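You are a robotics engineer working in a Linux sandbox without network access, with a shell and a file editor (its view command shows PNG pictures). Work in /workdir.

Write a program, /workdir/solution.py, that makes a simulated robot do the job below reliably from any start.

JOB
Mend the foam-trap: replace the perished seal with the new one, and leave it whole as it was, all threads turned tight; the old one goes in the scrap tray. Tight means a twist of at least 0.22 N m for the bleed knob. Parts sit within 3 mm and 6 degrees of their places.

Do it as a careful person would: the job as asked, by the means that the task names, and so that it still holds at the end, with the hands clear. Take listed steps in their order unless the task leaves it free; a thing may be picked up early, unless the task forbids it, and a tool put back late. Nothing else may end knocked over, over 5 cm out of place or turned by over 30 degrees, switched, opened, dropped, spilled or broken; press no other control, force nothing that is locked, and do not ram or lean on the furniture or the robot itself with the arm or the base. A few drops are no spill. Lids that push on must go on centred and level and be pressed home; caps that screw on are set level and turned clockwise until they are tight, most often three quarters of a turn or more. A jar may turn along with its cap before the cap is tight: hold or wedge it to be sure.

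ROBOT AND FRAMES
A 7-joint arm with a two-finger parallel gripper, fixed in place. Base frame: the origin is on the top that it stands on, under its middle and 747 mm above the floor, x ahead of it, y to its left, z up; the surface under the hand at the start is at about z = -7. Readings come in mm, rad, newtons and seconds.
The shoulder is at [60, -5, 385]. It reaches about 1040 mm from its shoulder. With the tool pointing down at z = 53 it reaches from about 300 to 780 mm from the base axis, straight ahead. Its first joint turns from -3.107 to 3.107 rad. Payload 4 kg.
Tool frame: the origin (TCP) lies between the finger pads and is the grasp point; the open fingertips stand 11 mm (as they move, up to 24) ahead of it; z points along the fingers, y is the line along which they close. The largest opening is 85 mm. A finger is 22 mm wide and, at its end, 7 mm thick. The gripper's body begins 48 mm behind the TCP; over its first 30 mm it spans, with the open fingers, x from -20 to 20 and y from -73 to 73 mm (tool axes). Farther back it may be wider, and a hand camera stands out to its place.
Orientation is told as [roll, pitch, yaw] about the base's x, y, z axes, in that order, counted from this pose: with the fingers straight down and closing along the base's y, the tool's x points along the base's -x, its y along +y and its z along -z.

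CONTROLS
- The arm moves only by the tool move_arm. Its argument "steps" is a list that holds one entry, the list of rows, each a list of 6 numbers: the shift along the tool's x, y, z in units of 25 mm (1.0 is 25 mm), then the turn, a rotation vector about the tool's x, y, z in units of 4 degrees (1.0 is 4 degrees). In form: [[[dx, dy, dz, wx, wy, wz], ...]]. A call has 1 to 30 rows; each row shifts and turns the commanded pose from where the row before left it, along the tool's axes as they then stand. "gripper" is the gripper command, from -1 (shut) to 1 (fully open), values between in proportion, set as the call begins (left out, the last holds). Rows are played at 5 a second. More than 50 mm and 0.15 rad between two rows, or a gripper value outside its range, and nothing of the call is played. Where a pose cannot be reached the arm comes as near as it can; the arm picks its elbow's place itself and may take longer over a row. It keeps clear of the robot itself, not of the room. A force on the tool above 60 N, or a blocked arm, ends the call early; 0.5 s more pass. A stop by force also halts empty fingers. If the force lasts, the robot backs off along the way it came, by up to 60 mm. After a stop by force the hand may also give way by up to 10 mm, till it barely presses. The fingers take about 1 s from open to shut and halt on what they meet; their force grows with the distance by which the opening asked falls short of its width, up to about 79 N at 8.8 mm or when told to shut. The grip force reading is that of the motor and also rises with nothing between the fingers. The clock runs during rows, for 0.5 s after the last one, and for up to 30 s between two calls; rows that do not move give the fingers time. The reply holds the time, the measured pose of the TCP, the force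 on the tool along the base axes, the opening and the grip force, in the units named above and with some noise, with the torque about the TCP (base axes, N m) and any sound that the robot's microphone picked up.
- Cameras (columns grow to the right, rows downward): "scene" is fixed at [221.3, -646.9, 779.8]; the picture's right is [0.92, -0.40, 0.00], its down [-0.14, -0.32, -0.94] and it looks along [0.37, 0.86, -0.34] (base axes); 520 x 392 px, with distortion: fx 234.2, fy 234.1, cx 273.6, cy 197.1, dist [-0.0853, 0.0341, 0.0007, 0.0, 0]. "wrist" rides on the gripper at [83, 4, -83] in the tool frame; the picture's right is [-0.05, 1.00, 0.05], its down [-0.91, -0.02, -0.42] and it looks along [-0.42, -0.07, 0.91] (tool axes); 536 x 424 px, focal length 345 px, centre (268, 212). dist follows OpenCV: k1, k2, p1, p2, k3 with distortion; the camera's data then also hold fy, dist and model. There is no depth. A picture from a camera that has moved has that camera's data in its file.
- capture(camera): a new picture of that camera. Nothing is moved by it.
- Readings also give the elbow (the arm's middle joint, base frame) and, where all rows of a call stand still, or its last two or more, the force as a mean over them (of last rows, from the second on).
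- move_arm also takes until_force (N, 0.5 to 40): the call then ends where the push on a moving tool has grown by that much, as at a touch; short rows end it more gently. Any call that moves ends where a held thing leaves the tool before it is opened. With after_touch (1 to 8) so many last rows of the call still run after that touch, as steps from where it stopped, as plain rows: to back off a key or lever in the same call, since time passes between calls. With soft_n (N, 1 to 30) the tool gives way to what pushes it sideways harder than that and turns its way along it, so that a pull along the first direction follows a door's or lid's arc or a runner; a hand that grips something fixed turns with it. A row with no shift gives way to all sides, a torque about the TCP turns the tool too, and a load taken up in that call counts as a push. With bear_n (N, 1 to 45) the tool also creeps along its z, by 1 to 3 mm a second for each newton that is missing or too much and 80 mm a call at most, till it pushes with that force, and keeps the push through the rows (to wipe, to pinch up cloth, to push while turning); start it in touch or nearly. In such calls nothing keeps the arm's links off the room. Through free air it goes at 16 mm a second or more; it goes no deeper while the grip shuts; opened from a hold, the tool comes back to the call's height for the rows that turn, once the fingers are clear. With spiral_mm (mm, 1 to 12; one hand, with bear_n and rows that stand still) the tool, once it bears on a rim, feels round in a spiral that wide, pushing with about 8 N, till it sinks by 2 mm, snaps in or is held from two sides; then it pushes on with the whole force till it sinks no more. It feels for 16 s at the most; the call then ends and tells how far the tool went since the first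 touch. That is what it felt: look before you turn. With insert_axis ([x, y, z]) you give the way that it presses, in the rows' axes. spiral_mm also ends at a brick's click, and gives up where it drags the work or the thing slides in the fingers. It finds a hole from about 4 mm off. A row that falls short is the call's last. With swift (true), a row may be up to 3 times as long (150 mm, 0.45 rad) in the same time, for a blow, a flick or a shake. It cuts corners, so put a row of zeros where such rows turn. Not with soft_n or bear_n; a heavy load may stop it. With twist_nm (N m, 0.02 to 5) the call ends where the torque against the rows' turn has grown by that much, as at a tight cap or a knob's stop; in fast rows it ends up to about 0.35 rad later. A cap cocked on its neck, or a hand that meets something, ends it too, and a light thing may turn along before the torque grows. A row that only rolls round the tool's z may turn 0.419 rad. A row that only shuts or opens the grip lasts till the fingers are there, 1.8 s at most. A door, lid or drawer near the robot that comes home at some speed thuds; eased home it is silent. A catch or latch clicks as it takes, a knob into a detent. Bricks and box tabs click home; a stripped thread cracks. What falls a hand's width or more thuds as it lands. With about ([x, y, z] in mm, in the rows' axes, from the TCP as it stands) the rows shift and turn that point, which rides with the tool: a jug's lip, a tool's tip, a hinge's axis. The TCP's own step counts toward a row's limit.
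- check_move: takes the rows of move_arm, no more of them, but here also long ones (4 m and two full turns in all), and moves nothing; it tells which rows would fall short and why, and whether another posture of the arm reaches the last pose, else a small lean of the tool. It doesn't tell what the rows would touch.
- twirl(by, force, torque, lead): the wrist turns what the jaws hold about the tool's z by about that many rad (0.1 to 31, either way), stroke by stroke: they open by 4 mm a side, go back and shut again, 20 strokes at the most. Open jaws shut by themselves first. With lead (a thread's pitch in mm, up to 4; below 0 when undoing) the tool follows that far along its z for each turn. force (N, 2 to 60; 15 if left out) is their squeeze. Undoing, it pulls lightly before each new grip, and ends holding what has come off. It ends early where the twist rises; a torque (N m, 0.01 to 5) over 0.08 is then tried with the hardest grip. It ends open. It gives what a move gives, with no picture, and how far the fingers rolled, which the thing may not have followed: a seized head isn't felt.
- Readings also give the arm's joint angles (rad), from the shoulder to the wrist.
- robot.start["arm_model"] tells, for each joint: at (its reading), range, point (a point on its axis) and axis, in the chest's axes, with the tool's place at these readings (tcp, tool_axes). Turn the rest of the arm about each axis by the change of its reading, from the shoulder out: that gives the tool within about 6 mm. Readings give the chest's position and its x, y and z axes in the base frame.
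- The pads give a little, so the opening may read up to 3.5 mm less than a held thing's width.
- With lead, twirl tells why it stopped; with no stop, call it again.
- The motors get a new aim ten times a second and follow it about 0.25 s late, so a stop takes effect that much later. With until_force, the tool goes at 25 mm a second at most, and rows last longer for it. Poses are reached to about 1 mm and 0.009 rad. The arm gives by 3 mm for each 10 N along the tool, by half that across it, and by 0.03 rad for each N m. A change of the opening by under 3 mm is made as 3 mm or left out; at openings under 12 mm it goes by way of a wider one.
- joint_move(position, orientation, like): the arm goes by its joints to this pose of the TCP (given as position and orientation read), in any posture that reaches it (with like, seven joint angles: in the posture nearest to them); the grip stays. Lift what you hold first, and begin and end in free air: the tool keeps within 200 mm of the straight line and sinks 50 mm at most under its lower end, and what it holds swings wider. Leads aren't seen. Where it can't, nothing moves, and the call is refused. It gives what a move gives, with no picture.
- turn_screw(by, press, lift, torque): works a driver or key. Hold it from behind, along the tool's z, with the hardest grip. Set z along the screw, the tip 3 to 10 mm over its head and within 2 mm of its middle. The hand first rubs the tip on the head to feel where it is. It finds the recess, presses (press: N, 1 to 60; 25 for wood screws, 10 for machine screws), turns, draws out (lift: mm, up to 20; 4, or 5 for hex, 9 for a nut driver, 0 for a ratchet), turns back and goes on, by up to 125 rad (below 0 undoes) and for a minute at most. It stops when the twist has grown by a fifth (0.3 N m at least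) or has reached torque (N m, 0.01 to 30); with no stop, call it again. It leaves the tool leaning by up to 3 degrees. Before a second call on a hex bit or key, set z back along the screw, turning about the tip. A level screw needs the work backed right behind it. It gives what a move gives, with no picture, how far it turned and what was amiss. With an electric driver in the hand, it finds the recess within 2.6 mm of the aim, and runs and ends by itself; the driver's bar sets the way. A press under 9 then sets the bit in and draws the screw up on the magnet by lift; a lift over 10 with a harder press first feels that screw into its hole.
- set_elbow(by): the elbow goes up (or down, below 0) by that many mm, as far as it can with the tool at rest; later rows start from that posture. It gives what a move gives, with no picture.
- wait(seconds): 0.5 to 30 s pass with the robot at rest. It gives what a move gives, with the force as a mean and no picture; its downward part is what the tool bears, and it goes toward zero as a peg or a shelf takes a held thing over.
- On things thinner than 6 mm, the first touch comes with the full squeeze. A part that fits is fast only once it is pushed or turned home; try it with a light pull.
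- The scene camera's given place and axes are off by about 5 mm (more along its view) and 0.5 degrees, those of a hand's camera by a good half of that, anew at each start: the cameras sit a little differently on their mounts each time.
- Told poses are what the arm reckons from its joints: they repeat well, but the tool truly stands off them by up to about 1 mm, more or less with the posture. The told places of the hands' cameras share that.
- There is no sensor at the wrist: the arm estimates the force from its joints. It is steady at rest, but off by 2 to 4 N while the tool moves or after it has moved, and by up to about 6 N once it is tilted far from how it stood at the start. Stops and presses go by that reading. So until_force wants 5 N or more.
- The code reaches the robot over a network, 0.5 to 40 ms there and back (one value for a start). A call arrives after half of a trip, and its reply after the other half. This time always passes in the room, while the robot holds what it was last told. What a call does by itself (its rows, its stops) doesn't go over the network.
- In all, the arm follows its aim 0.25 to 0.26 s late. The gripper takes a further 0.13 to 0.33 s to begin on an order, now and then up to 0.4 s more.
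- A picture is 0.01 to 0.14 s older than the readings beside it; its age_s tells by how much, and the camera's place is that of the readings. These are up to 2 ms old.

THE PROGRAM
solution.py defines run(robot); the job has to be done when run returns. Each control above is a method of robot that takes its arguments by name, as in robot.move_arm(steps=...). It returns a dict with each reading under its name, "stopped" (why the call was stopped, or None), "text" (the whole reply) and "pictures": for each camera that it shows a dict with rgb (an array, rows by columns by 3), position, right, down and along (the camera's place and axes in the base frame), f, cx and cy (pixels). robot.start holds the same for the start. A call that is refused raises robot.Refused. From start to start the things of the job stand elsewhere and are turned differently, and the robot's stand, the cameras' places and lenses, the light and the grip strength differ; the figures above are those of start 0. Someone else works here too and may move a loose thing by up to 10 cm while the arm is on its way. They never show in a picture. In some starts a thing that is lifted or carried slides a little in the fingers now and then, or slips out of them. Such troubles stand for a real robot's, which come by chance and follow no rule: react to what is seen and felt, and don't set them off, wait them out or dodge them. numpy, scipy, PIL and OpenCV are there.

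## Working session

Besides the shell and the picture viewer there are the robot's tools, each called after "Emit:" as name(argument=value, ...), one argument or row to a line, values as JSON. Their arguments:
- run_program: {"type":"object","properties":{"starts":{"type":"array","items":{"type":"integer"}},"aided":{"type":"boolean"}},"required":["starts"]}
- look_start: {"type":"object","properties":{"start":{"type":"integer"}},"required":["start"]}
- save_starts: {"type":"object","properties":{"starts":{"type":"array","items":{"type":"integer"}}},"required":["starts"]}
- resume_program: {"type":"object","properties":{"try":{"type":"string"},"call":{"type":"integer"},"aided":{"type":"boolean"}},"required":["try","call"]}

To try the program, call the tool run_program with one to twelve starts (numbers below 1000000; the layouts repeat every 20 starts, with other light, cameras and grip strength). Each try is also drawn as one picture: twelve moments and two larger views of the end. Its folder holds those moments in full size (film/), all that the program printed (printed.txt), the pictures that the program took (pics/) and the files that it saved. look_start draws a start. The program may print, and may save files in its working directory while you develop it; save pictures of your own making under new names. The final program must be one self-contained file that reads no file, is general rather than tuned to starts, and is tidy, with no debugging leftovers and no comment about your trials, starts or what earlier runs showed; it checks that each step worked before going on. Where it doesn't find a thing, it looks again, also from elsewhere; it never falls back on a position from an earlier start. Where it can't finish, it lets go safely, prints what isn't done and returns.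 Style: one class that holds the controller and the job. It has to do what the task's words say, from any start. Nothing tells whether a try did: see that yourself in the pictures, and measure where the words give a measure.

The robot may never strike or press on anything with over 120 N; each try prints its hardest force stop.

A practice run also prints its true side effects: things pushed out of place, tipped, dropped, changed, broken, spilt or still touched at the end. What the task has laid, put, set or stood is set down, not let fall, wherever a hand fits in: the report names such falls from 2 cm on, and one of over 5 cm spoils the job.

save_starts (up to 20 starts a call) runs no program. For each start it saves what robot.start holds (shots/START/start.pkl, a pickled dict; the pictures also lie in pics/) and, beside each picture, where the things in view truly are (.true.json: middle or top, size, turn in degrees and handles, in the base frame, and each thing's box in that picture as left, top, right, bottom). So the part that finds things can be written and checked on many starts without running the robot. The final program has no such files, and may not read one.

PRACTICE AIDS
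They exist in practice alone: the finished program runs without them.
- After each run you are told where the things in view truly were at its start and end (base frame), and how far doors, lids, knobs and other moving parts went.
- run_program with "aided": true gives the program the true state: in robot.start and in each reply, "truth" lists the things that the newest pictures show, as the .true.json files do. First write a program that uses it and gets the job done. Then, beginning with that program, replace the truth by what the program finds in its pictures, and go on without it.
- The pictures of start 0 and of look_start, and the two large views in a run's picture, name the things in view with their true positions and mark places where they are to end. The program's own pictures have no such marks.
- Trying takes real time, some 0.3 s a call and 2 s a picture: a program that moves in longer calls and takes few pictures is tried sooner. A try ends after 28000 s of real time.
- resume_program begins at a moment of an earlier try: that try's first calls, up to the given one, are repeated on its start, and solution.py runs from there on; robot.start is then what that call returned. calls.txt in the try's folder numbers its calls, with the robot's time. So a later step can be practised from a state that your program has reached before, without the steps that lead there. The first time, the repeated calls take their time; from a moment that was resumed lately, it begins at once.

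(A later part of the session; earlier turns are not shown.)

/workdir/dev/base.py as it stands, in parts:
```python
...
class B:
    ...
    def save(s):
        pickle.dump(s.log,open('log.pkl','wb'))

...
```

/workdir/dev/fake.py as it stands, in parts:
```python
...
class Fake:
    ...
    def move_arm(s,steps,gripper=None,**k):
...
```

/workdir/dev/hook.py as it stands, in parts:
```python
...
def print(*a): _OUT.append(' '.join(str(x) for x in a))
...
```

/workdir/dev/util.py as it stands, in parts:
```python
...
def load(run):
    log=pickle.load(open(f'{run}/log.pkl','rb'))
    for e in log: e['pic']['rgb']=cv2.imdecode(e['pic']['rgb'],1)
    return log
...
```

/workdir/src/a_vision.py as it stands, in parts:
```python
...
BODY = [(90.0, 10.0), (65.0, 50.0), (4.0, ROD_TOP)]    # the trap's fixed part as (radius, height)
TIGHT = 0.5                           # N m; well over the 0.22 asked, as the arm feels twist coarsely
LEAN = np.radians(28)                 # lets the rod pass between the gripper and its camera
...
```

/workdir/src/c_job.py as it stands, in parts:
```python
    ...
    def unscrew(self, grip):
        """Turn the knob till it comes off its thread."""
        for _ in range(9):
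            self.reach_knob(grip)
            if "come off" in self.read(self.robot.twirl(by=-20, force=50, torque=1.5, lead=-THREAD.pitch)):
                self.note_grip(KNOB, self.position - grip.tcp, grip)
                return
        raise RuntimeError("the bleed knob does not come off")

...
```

View /workdir/dev/t.png

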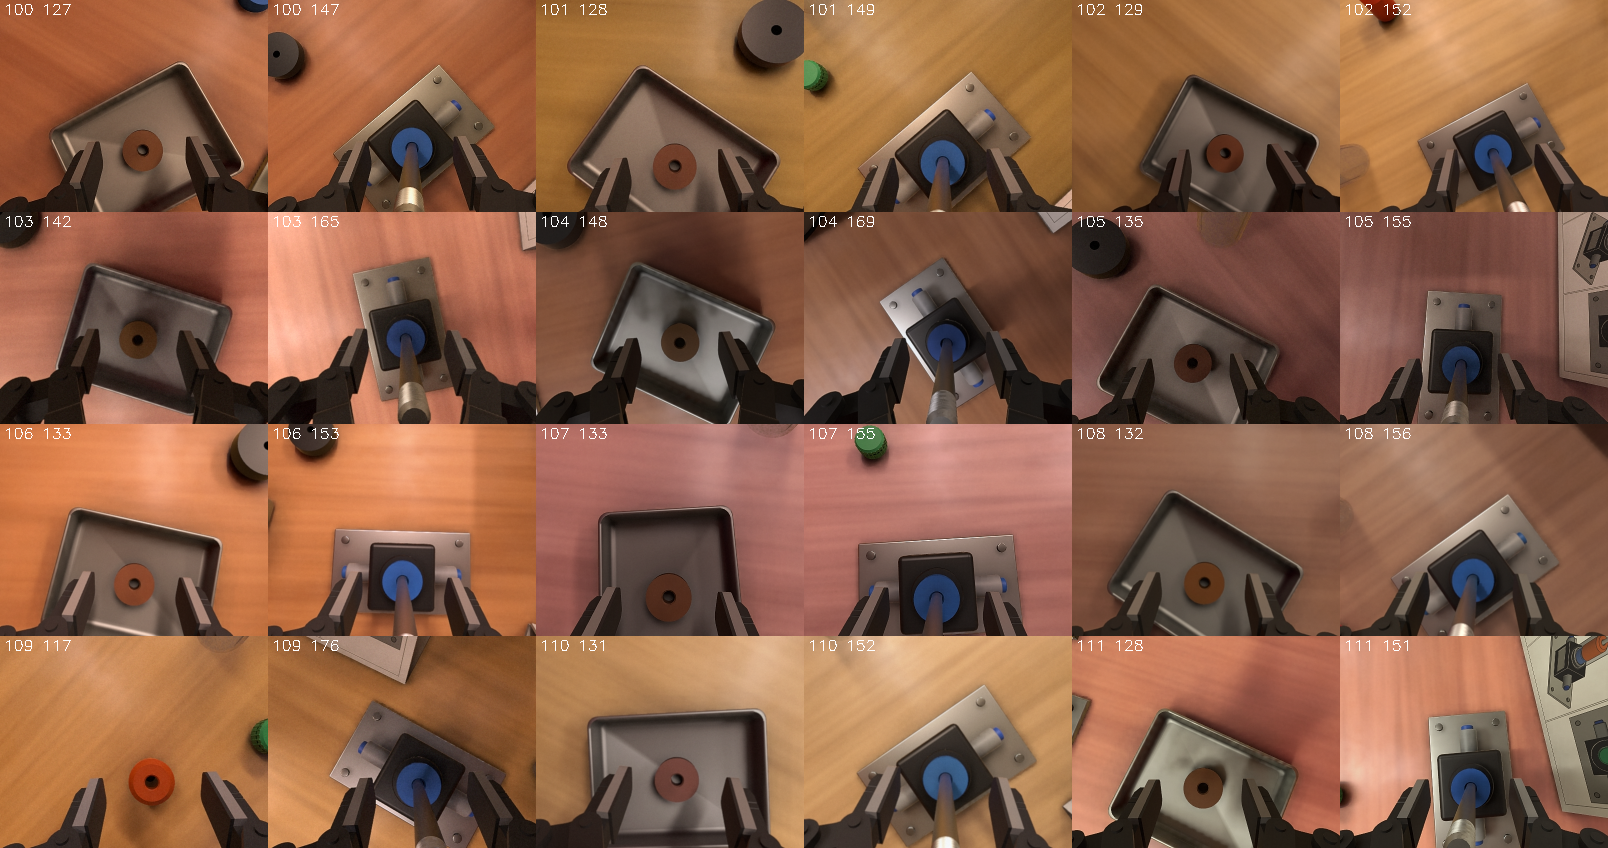

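```bash
cd /workdir && cat > dev/chk2.py <<'EOF'
import glob,json,cv2,numpy as np
T={112:(30,414,-4,277,664),113:(354,290,-9,538,204),114:(426,190,-3,756,115),115:(350,210,-7,625,61),116:(374,166,-1,711,167),117:(429,200,-10,701,164),
118:(270,569,-7,289,331),119:(584,176,-2,410,89),120:(415,131,-7,594,191),121:(297,369,-4,535,475),122:(398,291,-10,637,436),123:(440,267,-3,689,307)}
ims=[]
for s,(x,y,z,tx,ty) in T.items():
    run='runs/028_start%d'%s
    fs=sorted(glob.glob(run+'/pics/*_wrist.png')); J=[json.load(open(f[:-4]+'.json')) for f in fs]
    P=np.array([j['position'] for j in J]); A=np.array([j['along'] for j in J])
    ks=range(20,len(fs))
    near=[k for k in ks if np.hypot(P[k,0]-x,P[k,1]-y)<70 and P[k,2]<260 and A[k,2]<-0.97][0]
    tray=[k for k in range(20,near) if np.hypot(P[k,0]-tx,P[k,1]-ty)<60 and P[k,2]<220 and A[k,2]<-0.97][-1]
    for i in (tray,near):
        im=cv2.resize(cv2.imread(fs[i]),(268,212),interpolation=cv2.INTER_AREA); cv2.putText(im,run[-3:]+' '+fs[i][-13:-10],(3,14),0,0.5,(255,255,255),1); ims.append(im)
cv2.imwrite('dev/t2.png',np.vstack([np.hstack(ims[i:i+6]) for i in range(0,len(ims),6)]))
print('ok')
EOF
python dev/chk2.py
```

```text
ok
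```

View /workdir/dev/t2.png

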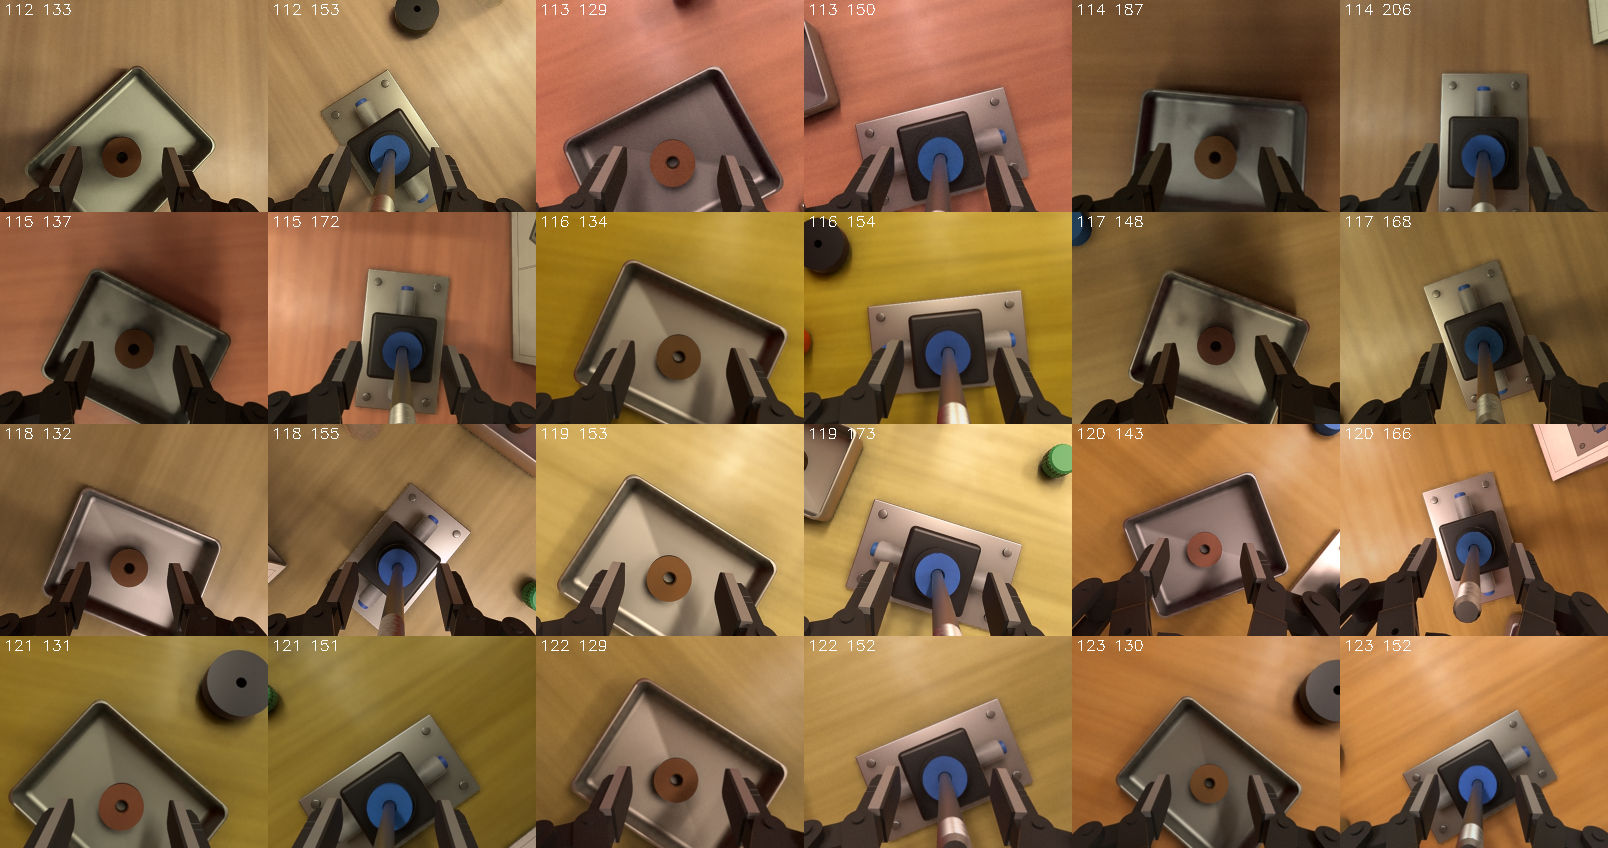

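View /workdir/runs/028_start116/film.png

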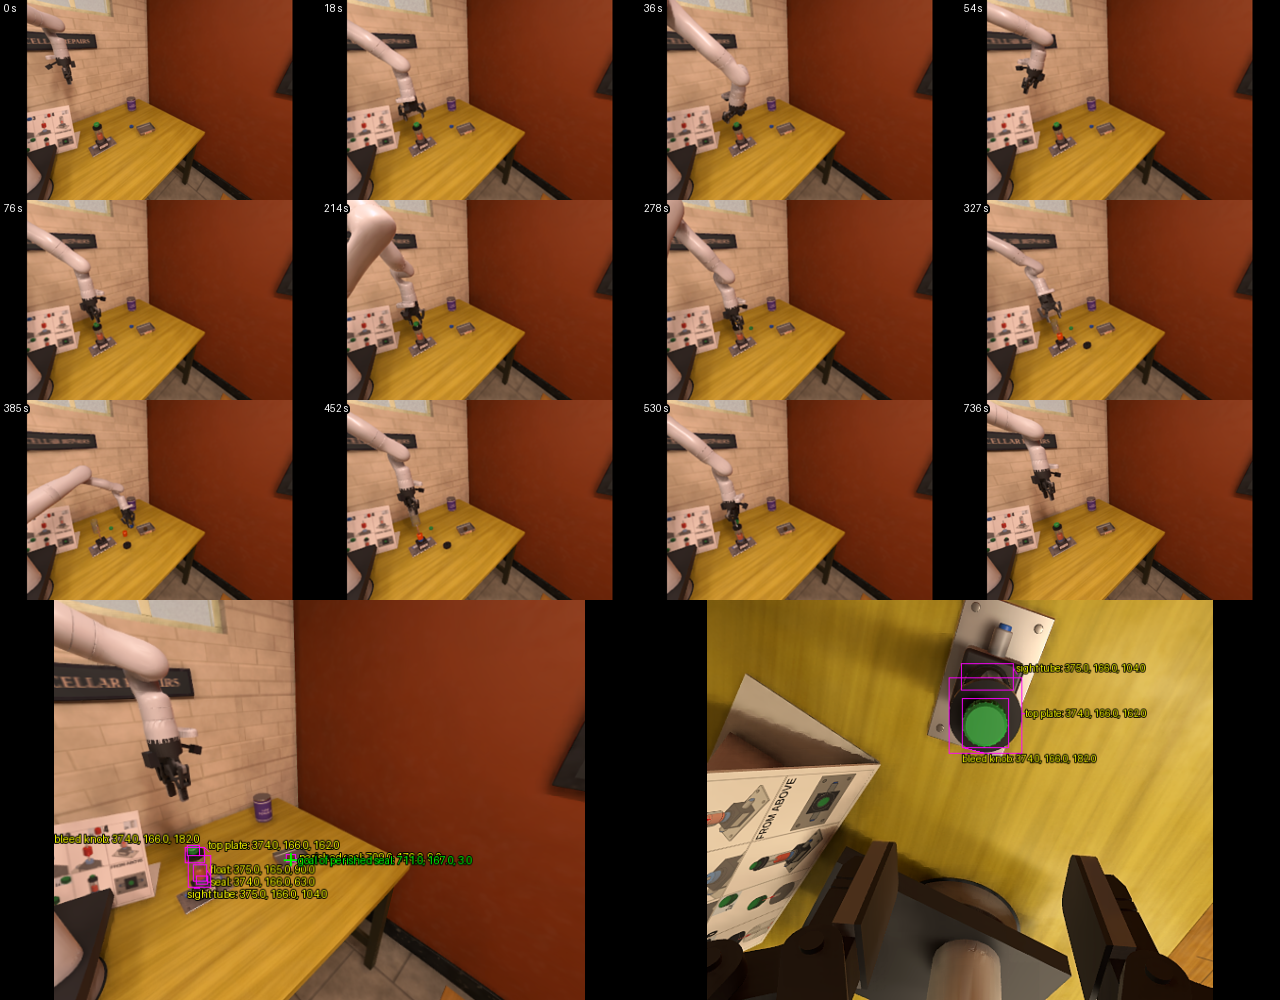

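```bash
cd /workdir && cat > dev/probe.py <<'EOF'
import numpy as np
def run(robot):
    def truth(cam="wrist"):
        return {t["name"]: t for t in robot.capture(camera=cam)["truth"]}
    T = {**truth("scene"), **truth()}
    print({k: (v.get("centre"), v.get("tilt")) for k, v in T.items() if k not in ("leaflet", "scrap tray")})
    def yaw():
        k = truth()["bleed knob"]
        return [v for n, v in k.items() if n in ("turn", "yaw", "turned", "turn_deg")]
    y0 = yaw()
    r = robot.move_arm(steps=[[[0.0] * 6] * 8], gripper=-1.0)
    m0 = r["moment"][2]
    out = [("open", y0), (m0, yaw())]
    for i in range(14):
        r = robot.move_arm(steps=[[[0, 0, 0, 0, 0, 0.1], [0.0] * 6, [0.0] * 6, [0.0] * 6]])
        out.append((r["moment"][2], yaw()))
        if abs(r["moment"][2]) > 0.75:
            break
    print(out)
    robot.move_arm(steps=[[[0.0] * 6] * 5], gripper=0.3)
    robot.move_arm(steps=[[[0, 0, -1, 0, 0, 0]] * 5])
EOF
cp dev/probe.py solution.py; for s in 114 116 119 120; do tail -3 runs/028_start$s/calls.txt; done
```

```text
271 827.8 s move_arm
272 828.9 s move_arm
273 830.4 s move_arm
247 733.5 s move_arm
248 734.7 s move_arm
249 736.2 s move_arm
240 787.1 s move_arm
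241 788.3 s move_arm
242 790.5 s move_arm
370 1026.6 s move_arm
371 1027.7 s move_arm
372 1029.2 s move_arm
```

Emit:
resume_program(
  try="028_start114",
  call=272,
  aided=true,
)

```text
start 114: the program ran to its end; ended at 856 s after 35 calls; force stops 0; side effects: none; picture: runs/029_start114/film.png
truly, at the start (base frame, mm): seal middle [594.0, 129.0, 3.0], turned 1.0 degrees; float middle [426.0, 190.0, 88.0], turned -8.0 degrees; sight tube middle [426.0, 190.0, 102.0], turned -8.0 degrees; top plate middle [426.0, 190.0, 160.0], turned -8.0 degrees; bleed knob middle [426.0, 190.0, 182.0], turned -9.0 degrees; perished seal middle [426.0, 190.0, 61.0], turned -8.0 degrees; scrap tray top [756.0, 115.0, 1.0], turned -13.0 degrees
truly, at the end (base frame, mm): float middle [427.0, 190.0, 88.0], turned -8.0 degrees; sight tube middle [426.0, 189.0, 102.0], turned -7.0 degrees; top plate middle [426.0, 190.0, 160.0], turned 6.0 degrees; bleed knob middle [426.0, 190.0, 180.0], turned -114.0 degrees; perished seal middle [755.0, 116.0, 7.0], turned -92.0 degrees; scrap tray top [757.0, 115.0, 1.0], turned -13.0 degrees
{'seal': ([427.0, 189.0, 61.0], 0), 'float': ([427.0, 190.0, 88.0], 0), 'sight tube': ([426.0, 190.0, 102.0], 0), 'top plate': ([426.0, 190.0, 160.0], 0), 'bleed knob': ([426.0, 190.0, 180.0], 0), 'perished seal': ([755.0, 116.0, 7.0], 0)}
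[('open', [-115.0]), (-0.56, [-114.0]), (-0.36, [-114.0]), (0.33, [-114.0]), (0.18, [-113.0]), (-0.43, [-113.0]), (-0.39, [-113.0]), (-0.18, [-113.0]), (-0.03, [-113.0]), (0.35, [-113.0]), (0.1, [-113.0]), (-0.21, [-113.0]), (0.3, [-113.0]), (-0.21, [-113.0]), (-0.28, [-114.0]), (-0.4, [-114.0])]
```

```bash
cd /workdir && cat > dev/probe.py <<'EOF'
import numpy as np
def run(robot):
    def knob():
        k = {t["name"]: t for t in robot.capture(camera="wrist")["truth"]}["bleed knob"]
        return [v for n, v in k.items() if n in ("turn", "yaw", "turned", "turn_deg")][0], k["centre"][2]
    def show(tag, r):
        print(tag, "hand %.1f" % np.degrees(r["orientation"][2]), "M", r["moment"], "F", r["wrist_force"], "w", r["gripper_width"], r["finger_force"], "knob", knob(), (r["stopped"] or "")[:70])
    show("open", robot.wait(seconds=0.5))
    show("open", robot.wait(seconds=0.5))
    for g in (28.0,):
        show("grip", robot.move_arm(steps=[[[0.0] * 6] * 8], gripper=g / 42.5 - 1))
        for _ in range(3):
            show("wait", robot.wait(seconds=1.0))
        for i in range(10):
            show("cw", robot.move_arm(steps=[[[0, 0, 0, 0, 0, 0.25]] * 3 + [[0.0] * 6] * 3]))
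    show("open", robot.move_arm(steps=[[[0.0] * 6] * 5], gripper=0.3))
    robot.move_arm(steps=[[[0, 0, -1, 0, 0, 0]] * 5])
EOF
cp dev/probe.py solution.py; grep -h twirl runs/02[0-6]*/trace.txt 2>/dev/null | grep -i "rose" | cut -c1-420 | head -12
```

```text
    #238 twirl 706.3 [374.6, 165.3, 198.3] F [0.6, 1.2, -0.1] Mz -0.01 w 47.7 0.1 q [1.117, 0.555, 0.894, 2.128, -0.653, 0.756, -1.925] STOP the twist at the wrist rose to the torque asked for EX {'fingers rolled': 3.211, 'strokes': 3}
    #243 twirl 755.1 [428.8, 199.9, 188.6] F [1.1, -0.3, -0.3] Mz -0.33 w 47.2 0.2 q [0.668, 0.559, 0.25, 1.915, -0.211, 0.691, -0.848] STOP the twist at the wrist rose to the torque asked for EX {'fingers rolled': 3.962, 'strokes': 4}
    #241 twirl 763.8 [414.9, 132.0, 190.5] F [1.1, -0.9, 0.9] Mz -0.02 w 46.8 0.0 q [0.572, 0.49, 0.29, 2.054, -0.222, 0.62, -0.838] STOP the twist at the wrist rose to the torque asked for EX {'fingers rolled': 4.032, 'strokes': 4}
    #229 twirl 669.0 [440.1, 267.6, 195.9] F [0.2, -3.1, 0.5] Mz -0.11 w 47.6 0.0 q [0.623, 0.62, 0.023, 1.735, -0.023, 0.794, -0.44] STOP the twist at the wrist rose to the torque asked for EX {'fingers rolled': 4.555, 'strokes': 4}
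    #230 twirl 747.3 [442.2, 80.6, 189.3] F [-2.0, -1.9, -0.2] Mz -0.07 w 47.3 0.2 q [0.391, 0.513, 0.255, 2.009, -0.204, 0.644, -0.635] STOP the twist at the wrist rose to the torque asked for EX {'fingers rolled': 3.84, 'strokes': 4}
    #261 twirl 814.2 [412.7, 346.3, 194.1] F [-0.1, -1.7, 1.8] Mz -0.1 w 47.7 0.1 q [0.794, 0.667, 0.028, 1.642, -0.017, 0.831, -0.497] STOP the twist at the wrist rose to the torque asked for EX {'fingers rolled': 4.608, 'strokes': 4}
    #239 twirl 723.8 [426.6, 190.2, 196.6] F [-0.8, -0.5, 0.3] Mz -0.14 w 47.1 0.0 q [0.661, 0.531, 0.255, 1.932, -0.192, 0.698, -0.716] STOP the twist at the wrist rose to the torque asked for EX {'fingers rolled': 3.84, 'strokes': 4}
    #243 twirl 720.4 [271.0, 569.0, 192.1] F [0.9, 0.2, -0.6] Mz -0.02 w 47.6 0.0 q [1.232, 0.897, 0.035, 1.154, -0.028, 1.094, -1.14] STOP the twist at the wrist rose to the torque asked for EX {'fingers rolled': 5.149, 'strokes': 4}
    #263 twirl 751.7 [296.7, 368.8, 195.9] F [0.2, 0.2, 1.3] Mz -0.16 w 47.2 0.0 q [0.915, 0.579, -0.115, 1.829, 0.089, 0.742, -0.288] STOP the twist at the wrist rose to the torque asked for EX {'fingers rolled': 4.328, 'strokes': 4}
    #264 twirl 795.7 [398.4, 291.0, 188.1] F [-1.9, -0.5, 1.3] Mz -0.16 w 47.2 0.0 q [0.869, 0.606, 0.244, 1.815, -0.211, 0.752, -1.136] STOP the twist at the wrist rose to the torque asked for EX {'fingers rolled': 3.997, 'strokes': 4}
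    #243 twirl 753.0 [399.3, 178.6, 193.6] F [-0.1, 0.0, 0.6] Mz 0.09 w 47.2 0.1 q [0.761, 0.503, 0.386, 2.032, -0.305, 0.66, -1.236] STOP the twist at the wrist rose to the torque asked for EX {'fingers rolled': 4.608, 'strokes': 4}
    #244 twirl 738.8 [353.9, 290.1, 189.8] F [0.4, 0.1, -0.3] Mz -0.24 w 47.3 0.0 q [0.988, 0.548, 0.295, 1.937, -0.237, 0.686, -0.824] STOP the twist at the wrist rose to the torque asked for EX {'fingers rolled': 3.944, 'strokes': 4}
```

Emit:
resume_program(
  try="028_start114",
  call=272,
  aided=true,
)

```text
start 114: the program ran to its end; ended at 860 s after 35 calls; force stops 0; side effects: none; picture: runs/030_start114/film.png
truly, at the start (base frame, mm): seal middle [594.0, 129.0, 3.0], turned 1.0 degrees; float middle [426.0, 190.0, 88.0], turned -8.0 degrees; sight tube middle [426.0, 190.0, 102.0], turned -8.0 degrees; top plate middle [426.0, 190.0, 160.0], turned -8.0 degrees; bleed knob middle [426.0, 190.0, 182.0], turned -9.0 degrees; perished seal middle [426.0, 190.0, 61.0], turned -8.0 degrees; scrap tray top [756.0, 115.0, 1.0], turned -13.0 degrees
truly, at the end (base frame, mm): float middle [427.0, 190.0, 88.0], turned -8.0 degrees; sight tube middle [426.0, 190.0, 102.0], turned -7.0 degrees; top plate middle [426.0, 190.0, 160.0], turned 6.0 degrees; bleed knob middle [426.0, 190.0, 180.0], turned -131.0 degrees; perished seal middle [755.0, 116.0, 7.0], turned -92.0 degrees; scrap tray top [757.0, 115.0, 1.0], turned -13.0 degrees
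open hand -152.6 M [0.06, -0.03, 0.08] F [-0.1, -0.5, 0.3] w 54.0 0.0 knob (-115.0, 180.0) 
open hand -152.6 M [0.06, -0.01, 0.08] F [-0.1, -0.5, 0.3] w 54.4 0.5 knob (-115.0, 180.0) 
grip hand -152.8 M [-0.18, 0.15, -0.21] F [0.1, -0.1, 1.4] w 31.6 37.9 knob (-115.0, 180.0) 
wait hand -152.8 M [0.6, 0.33, 0.34] F [0.6, -1.1, 0.7] w 31.6 38.0 knob (-114.0, 180.0) 
wait hand -152.8 M [0.24, -0.1, 0.43] F [-0.2, 0.0, 0.6] w 31.6 38.1 knob (-114.0, 180.0) 
wait hand -152.8 M [-0.86, -0.49, -0.22] F [-0.9, 1.3, 1.2] w 31.6 38.1 knob (-114.0, 180.0) 
cw hand -155.5 M [0.52, 0.23, 0.28] F [-1.1, 2.5, 0.2] w 31.6 37.8 knob (-116.0, 180.0) 
cw hand -158.6 M [-0.66, -0.56, -0.3] F [-1.3, -0.7, -1.2] w 31.6 37.6 knob (-117.0, 180.0) 
cw hand -161.4 M [-0.04, 0.07, 0.43] F [0.5, -0.4, -0.4] w 31.6 36.5 knob (-119.0, 180.0) 
cw hand -164.7 M [-1.25, -0.34, -0.09] F [-1.1, 1.9, 0.1] w 31.6 36.6 knob (-121.0, 180.0) 
cw hand -167.5 M [0.44, 0.39, 0.55] F [-2.0, 0.2, 0.1] w 31.6 36.4 knob (-123.0, 180.0) 
cw hand -170.1 M [0.71, 0.12, 0.77] F [-3.1, 0.6, 0.1] w 31.6 36.5 knob (-125.0, 180.0) 
cw hand -173.3 M [0.84, 0.06, 0.73] F [-2.6, -2.5, 0.3] w 31.6 36.6 knob (-127.0, 180.0) 
cw hand -176.0 M [0.49, -0.37, 0.25] F [-4.3, -0.5, 0.9] w 31.6 36.6 knob (-129.0, 180.0) 
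cw hand -178.6 M [-0.6, -0.19, 0.68] F [-3.9, 2.3, 0.2] w 31.6 37.2 knob (-130.0, 180.0) 
cw hand 178.4 M [-0.53, -0.12, 0.58] F [-3.7, 1.7, 0.5] w 31.6 37.6 knob (-131.0, 180.0) 
open hand 177.2 M [0.08, -0.01, -0.1] F [0.7, -0.6, 0.1] w 55.6 0.0 knob (-131.0, 180.0)
```

```bash
cd /workdir && cat > dev/probe.py <<'EOF'
import numpy as np
def run(robot):
    log = []
    def knob():
        k = {t["name"]: t for t in robot.capture(camera="wrist")["truth"]}["bleed knob"]
        return [v for n, v in k.items() if n in ("turn", "yaw", "turned", "turn_deg")][0]
    def rel(y): return (y0 - y + 180) % 360 - 180
    y0 = knob()
    robot.move_arm(steps=[[[0.0] * 6] * 8], gripper=28.0 / 42.5 - 1)
    for cycle in range(3):
        for way, end in ((-1, -45), (1, 12)):
            for i in range(120):
                r = robot.move_arm(steps=[[[0, 0, 0, 0, 0, 0.375 * way]]])
                y = rel(knob()) if i % 3 == 0 else np.nan
                log.append((cycle, way, np.degrees(r["orientation"][2]), *r["moment"], y))
                if "crack" in r["text"]: print("CRACK")
                if way * (y - end) >= 0: break
            if way == 1:
                robot.move_arm(steps=[[[0.0] * 6] * 5], gripper=0.3)
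                d = (np.degrees(r["orientation"][2] - robot.start["orientation"][2]) + 180) % 360 - 180
                robot.move_arm(steps=[[[0, 0, 0, 0, 0, d / 4 / 20]] * 20])
                robot.move_arm(steps=[[[0.0] * 6] * 8], gripper=28.0 / 42.5 - 1)
    np.save("curve.npy", np.array(log))
    robot.move_arm(steps=[[[0.0] * 6] * 5], gripper=0.3)
    robot.move_arm(steps=[[[0, 0, -1, 0, 0, 0]] * 5])
EOF
cp dev/probe.py solution.py
```

```text
(no output)
```

Emit:
resume_program(
  try="028_start114",
  call=272,
  aided=true,
)

```text
start 114: the program ran to its end; ended at 1056 s after 357 calls; force stops 0; side effects: none; picture: runs/031_start114/film.png
truly, at the start (base frame, mm): seal middle [594.0, 129.0, 3.0], turned 1.0 degrees; float middle [426.0, 190.0, 88.0], turned -8.0 degrees; sight tube middle [426.0, 190.0, 102.0], turned -8.0 degrees; top plate middle [426.0, 190.0, 160.0], turned -8.0 degrees; bleed knob middle [426.0, 190.0, 182.0], turned -9.0 degrees; perished seal middle [426.0, 190.0, 61.0], turned -8.0 degrees; scrap tray top [756.0, 115.0, 1.0], turned -13.0 degrees
truly, at the end (base frame, mm): float middle [427.0, 190.0, 88.0], turned -8.0 degrees; sight tube middle [426.0, 189.0, 102.0], turned -7.0 degrees; top plate middle [426.0, 190.0, 160.0], turned 6.0 degrees; bleed knob middle [426.0, 190.0, 180.0], turned -128.0 degrees; perished seal middle [755.0, 116.0, 7.0], turned -92.0 degrees; scrap tray top [757.0, 115.0, 1.0], turned -13.0 degrees
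```

```bash
cd /workdir && cat > dev/curve.py <<'EOF'
import numpy as np,sys,glob
L=np.load(glob.glob('runs/%s*/curve.npy'%sys.argv[1])[0])
ok=~np.isnan(L[:,6]); L[:,6]=np.interp(np.arange(len(L)),np.where(ok)[0],L[ok,6])
for way in (-1,1):
    print('way',way)
    for a in range(-48,120,6):
        m=(L[:,1]==way)&(L[:,6]>=a)&(L[:,6]<a+6)
        if m.any(): print(a, m.sum(), '%.2f +- %.2f'%(L[m,5].mean(), L[m,5].std()/np.sqrt(m.sum())), np.round(L[m,5],2).tolist())
print(np.corrcoef(L[:,3:6].T).round(2))
EOF
python dev/curve.py 031
```

```text
way -1
-48 10 -0.11 +- 0.03 [0.07, 0.03, 0.01, -0.14, -0.13, -0.16, -0.17, -0.22, -0.2, -0.18]
-42 14 -0.15 +- 0.02 [-0.03, -0.12, -0.04, -0.04, 0.05, -0.22, -0.18, -0.24, -0.21, -0.21, -0.16, -0.21, -0.21, -0.22]
-36 12 -0.10 +- 0.02 [-0.13, -0.07, -0.14, -0.09, 0.05, -0.01, -0.09, -0.15, -0.2, -0.17, -0.13, -0.12]
-30 11 -0.14 +- 0.03 [-0.16, -0.24, -0.14, -0.05, -0.02, -0.06, 0.01, -0.18, -0.28, -0.25, -0.2]
-24 13 -0.11 +- 0.02 [0.05, -0.05, -0.16, -0.14, -0.2, -0.13, -0.16, -0.11, -0.08, -0.06, -0.08, -0.08, -0.18]
-18 12 -0.18 +- 0.05 [0.11, -0.08, -0.01, -0.34, -0.44, -0.21, -0.09, -0.13, -0.33, -0.27, -0.06, -0.33]
-12 15 0.02 +- 0.05 [0.42, -0.17, 0.14, 0.07, 0.05, -0.09, -0.08, -0.06, -0.1, -0.2, 0.28, 0.24, 0.08, 0.05, -0.28]
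-6 13 -0.13 +- 0.06 [-0.07, 0.14, -0.12, 0.41, -0.37, -0.18, -0.04, -0.06, -0.33, -0.45, -0.21, 0.06, -0.42]
0 10 -0.54 +- 0.07 [-0.52, -0.25, -0.54, -0.69, -0.7, -0.71, -0.54, -0.65, -0.71, -0.07]
6 11 -0.54 +- 0.07 [-0.8, -0.83, -0.36, -0.86, -0.68, -0.34, -0.25, -0.44, -0.18, -0.45, -0.79]
12 2 -0.31 +- 0.12 [-0.14, -0.48]
way 1
-48 9 -0.07 +- 0.05 [0.15, 0.17, 0.01, -0.2, -0.13, -0.23, -0.2, -0.1, -0.08]
-42 10 -0.11 +- 0.02 [-0.04, -0.11, -0.06, -0.21, -0.2, -0.17, -0.09, -0.12, -0.07, -0.04]
-36 13 -0.07 +- 0.03 [-0.12, -0.09, -0.11, -0.12, -0.12, -0.13, -0.07, -0.1, -0.22, -0.03, -0.03, 0.09, 0.17]
-30 12 -0.09 +- 0.04 [-0.17, -0.17, -0.11, -0.13, -0.22, -0.28, -0.22, -0.24, 0.11, 0.11, 0.12, 0.08]
-24 10 -0.13 +- 0.03 [-0.16, -0.22, -0.12, -0.18, -0.25, -0.29, 0.01, -0.05, -0.01, 0.0]
-18 14 -0.20 +- 0.04 [-0.12, -0.17, -0.11, -0.34, -0.2, -0.36, -0.06, -0.27, -0.39, -0.27, 0.0, -0.09, -0.04, -0.44]
-12 13 -0.22 +- 0.06 [-0.31, -0.41, -0.4, -0.53, -0.15, 0.16, -0.14, -0.32, 0.05, -0.41, -0.33, -0.12, 0.1]
-6 14 0.22 +- 0.07 [0.08, -0.33, 0.22, 0.41, 0.45, 0.48, 0.32, 0.35, -0.3, 0.52, 0.21, -0.03, 0.25, 0.51]
0 16 0.30 +- 0.07 [0.56, 0.31, -0.06, 0.64, 0.61, 0.54, 0.49, 0.49, 0.27, -0.01, 0.48, 0.42, 0.45, 0.16, -0.23, -0.27]
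6 17 0.21 +- 0.06 [0.64, 0.07, -0.14, -0.08, 0.26, 0.03, 0.17, -0.02, 0.42, 0.7, 0.62, 0.5, 0.09, -0.02, -0.06, 0.34, 0.13]
12 4 0.57 +- 0.12 [0.65, 0.69, 0.77, 0.16]
[[1.   0.74 0.26]
 [0.74 1.   0.15]
 [0.26 0.15 1.  ]]
```

```bash
cd /workdir && cat > dev/probe.py <<'EOF'
import numpy as np
def run(robot):
    def knob():
        k = {t["name"]: t for t in robot.capture(camera="wrist")["truth"]}["bleed knob"]
        return [v for n, v in k.items() if n in ("turn", "yaw", "turned", "turn_deg")][0]
    def rel(y): return (y0 - y + 180) % 360 - 180
    def home(r):
        robot.move_arm(steps=[[[0.0] * 6] * 5], gripper=0.3)
        d = (np.degrees(r["orientation"][2] - robot.start["orientation"][2]) + 180) % 360 - 180
        dz = r["position"][2] - robot.start["position"][2]
        robot.move_arm(steps=[[[0, 0, dz / 25 / 25, 0, 0, d / 4 / 25]] * 25])
    y0 = knob()
    for T in (0.22, 0.3, 0.4, 0.5, 0.5, 0.6, 0.7, 0.85, 1.0, 1.3, 1.6, 2.0, 3.0):
        robot.move_arm(steps=[[[0.0] * 6] * 8], gripper=-1.0)
        home(robot.move_arm(steps=[[[0, 0, 0, 0, 0, -1.0]] * 28]))
        a = rel(knob())
        r = robot.twirl(by=20, force=30, torque=T, lead=1.25)
        print(T, "from", a, "to", rel(knob()), r.get("strokes"), r.get("fingers rolled"), (r["stopped"] or "")[:90], "CRACK" * ("crack" in r["text"]))
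        home(r)
        if "crack" in r["text"]: break
    robot.move_arm(steps=[[[0, 0, -1, 0, 0, 0]] * 5])
EOF
cp dev/probe.py solution.py
```

```text
(no output)
```

Emit:
resume_program(
  try="028_start114",
  call=272,
  aided=true,
)

```text
start 114: the program ran to its end; ended at 1410 s after 119 calls; force stops 0; side effects: none; picture: runs/032_start114/film.png
truly, at the start (base frame, mm): seal middle [594.0, 129.0, 3.0], turned 1.0 degrees; float middle [426.0, 190.0, 88.0], turned -8.0 degrees; sight tube middle [426.0, 190.0, 102.0], turned -8.0 degrees; top plate middle [426.0, 190.0, 160.0], turned -8.0 degrees; bleed knob middle [426.0, 190.0, 182.0], turned -9.0 degrees; perished seal middle [426.0, 190.0, 61.0], turned -8.0 degrees; scrap tray top [756.0, 115.0, 1.0], turned -13.0 degrees
truly, at the end (base frame, mm): float middle [427.0, 190.0, 88.0], turned -8.0 degrees; sight tube middle [426.0, 189.0, 102.0], turned -7.0 degrees; top plate middle [426.0, 190.0, 160.0], turned 6.0 degrees; bleed knob middle [426.0, 190.0, 180.0], turned 178.0 degrees; perished seal middle [755.0, 116.0, 7.0], turned -92.0 degrees; scrap tray top [757.0, 115.0, 1.0], turned -13.0 degrees
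0.22 from -113.0 to -11.0 3 1.623 the twist at the wrist rose to the torque asked for 
0.3 from -122.0 to -6.0 3 1.623 the twist at the wrist rose to the torque asked for 
0.4 from -118.0 to 6.0 3 1.728 the twist at the wrist rose to the torque asked for 
0.5 from -106.0 to 16.0 3 1.902 the twist at the wrist rose to the torque asked for 
0.5 from -93.0 to 5.0 3 1.326 the twist at the wrist rose to the torque asked for 
0.6 from -107.0 to 7.0 3 1.623 the twist at the wrist rose to the torque asked for 
0.7 from -105.0 to 9.0 3 1.623 the twist at the wrist rose to the torque asked for 
0.85 from -106.0 to 15.0 3 1.99 the twist at the wrist rose to the torque asked for 
1.0 from -94.0 to 40.0 4 1.676 the twist at the wrist rose to the torque asked for 
1.3 from -70.0 to 37.0 3 1.292 the twist at the wrist rose to the torque asked for 
1.6 from -74.0 to 44.0 3 1.588 the twist at the wrist rose to the torque asked for 
2.0 from -63.0 to 57.0 3 1.414 the twist at the wrist rose to the torque asked for 
3.0 from -53.0 to 67.0 4 1.414 it turns too hard, or the strokes slip, at about 2.75 N m
```

```bash
cd /workdir && sed -i 's/^TIGHT = 0.5 /TIGHT = 1.0 /' src/a_vision.py && sed -i 's/            if "come off" in self.read(self.robot.twirl(by=-20, force=50, torque=1.5, lead=-THREAD.pitch)):/            stop = self.read(self.robot.twirl(by=-20, force=50, torque=2 * TIGHT, lead=-THREAD.pitch))\n            if "come off" in stop:/' src/*.py && cat src/a_vision.py src/b_arm.py src/c_job.py > solution.py && diff solution.py dev/final_v27.py; python -c "import solution" && cp solution.py dev/final_v33.py
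```

```text
24c24
< TIGHT = 1.0                           # N m; well over the 0.22 asked, as the arm feels twist coarsely
---
> TIGHT = 0.5                           # N m; well over the 0.22 asked, as the arm feels twist coarsely
1040,1041c1040
<             stop = self.read(self.robot.twirl(by=-20, force=50, torque=2 * TIGHT, lead=-THREAD.pitch))
<             if "come off" in stop:
---
>             if "come off" in self.read(self.robot.twirl(by=-20, force=50, torque=1.5, lead=-THREAD.pitch)):
```

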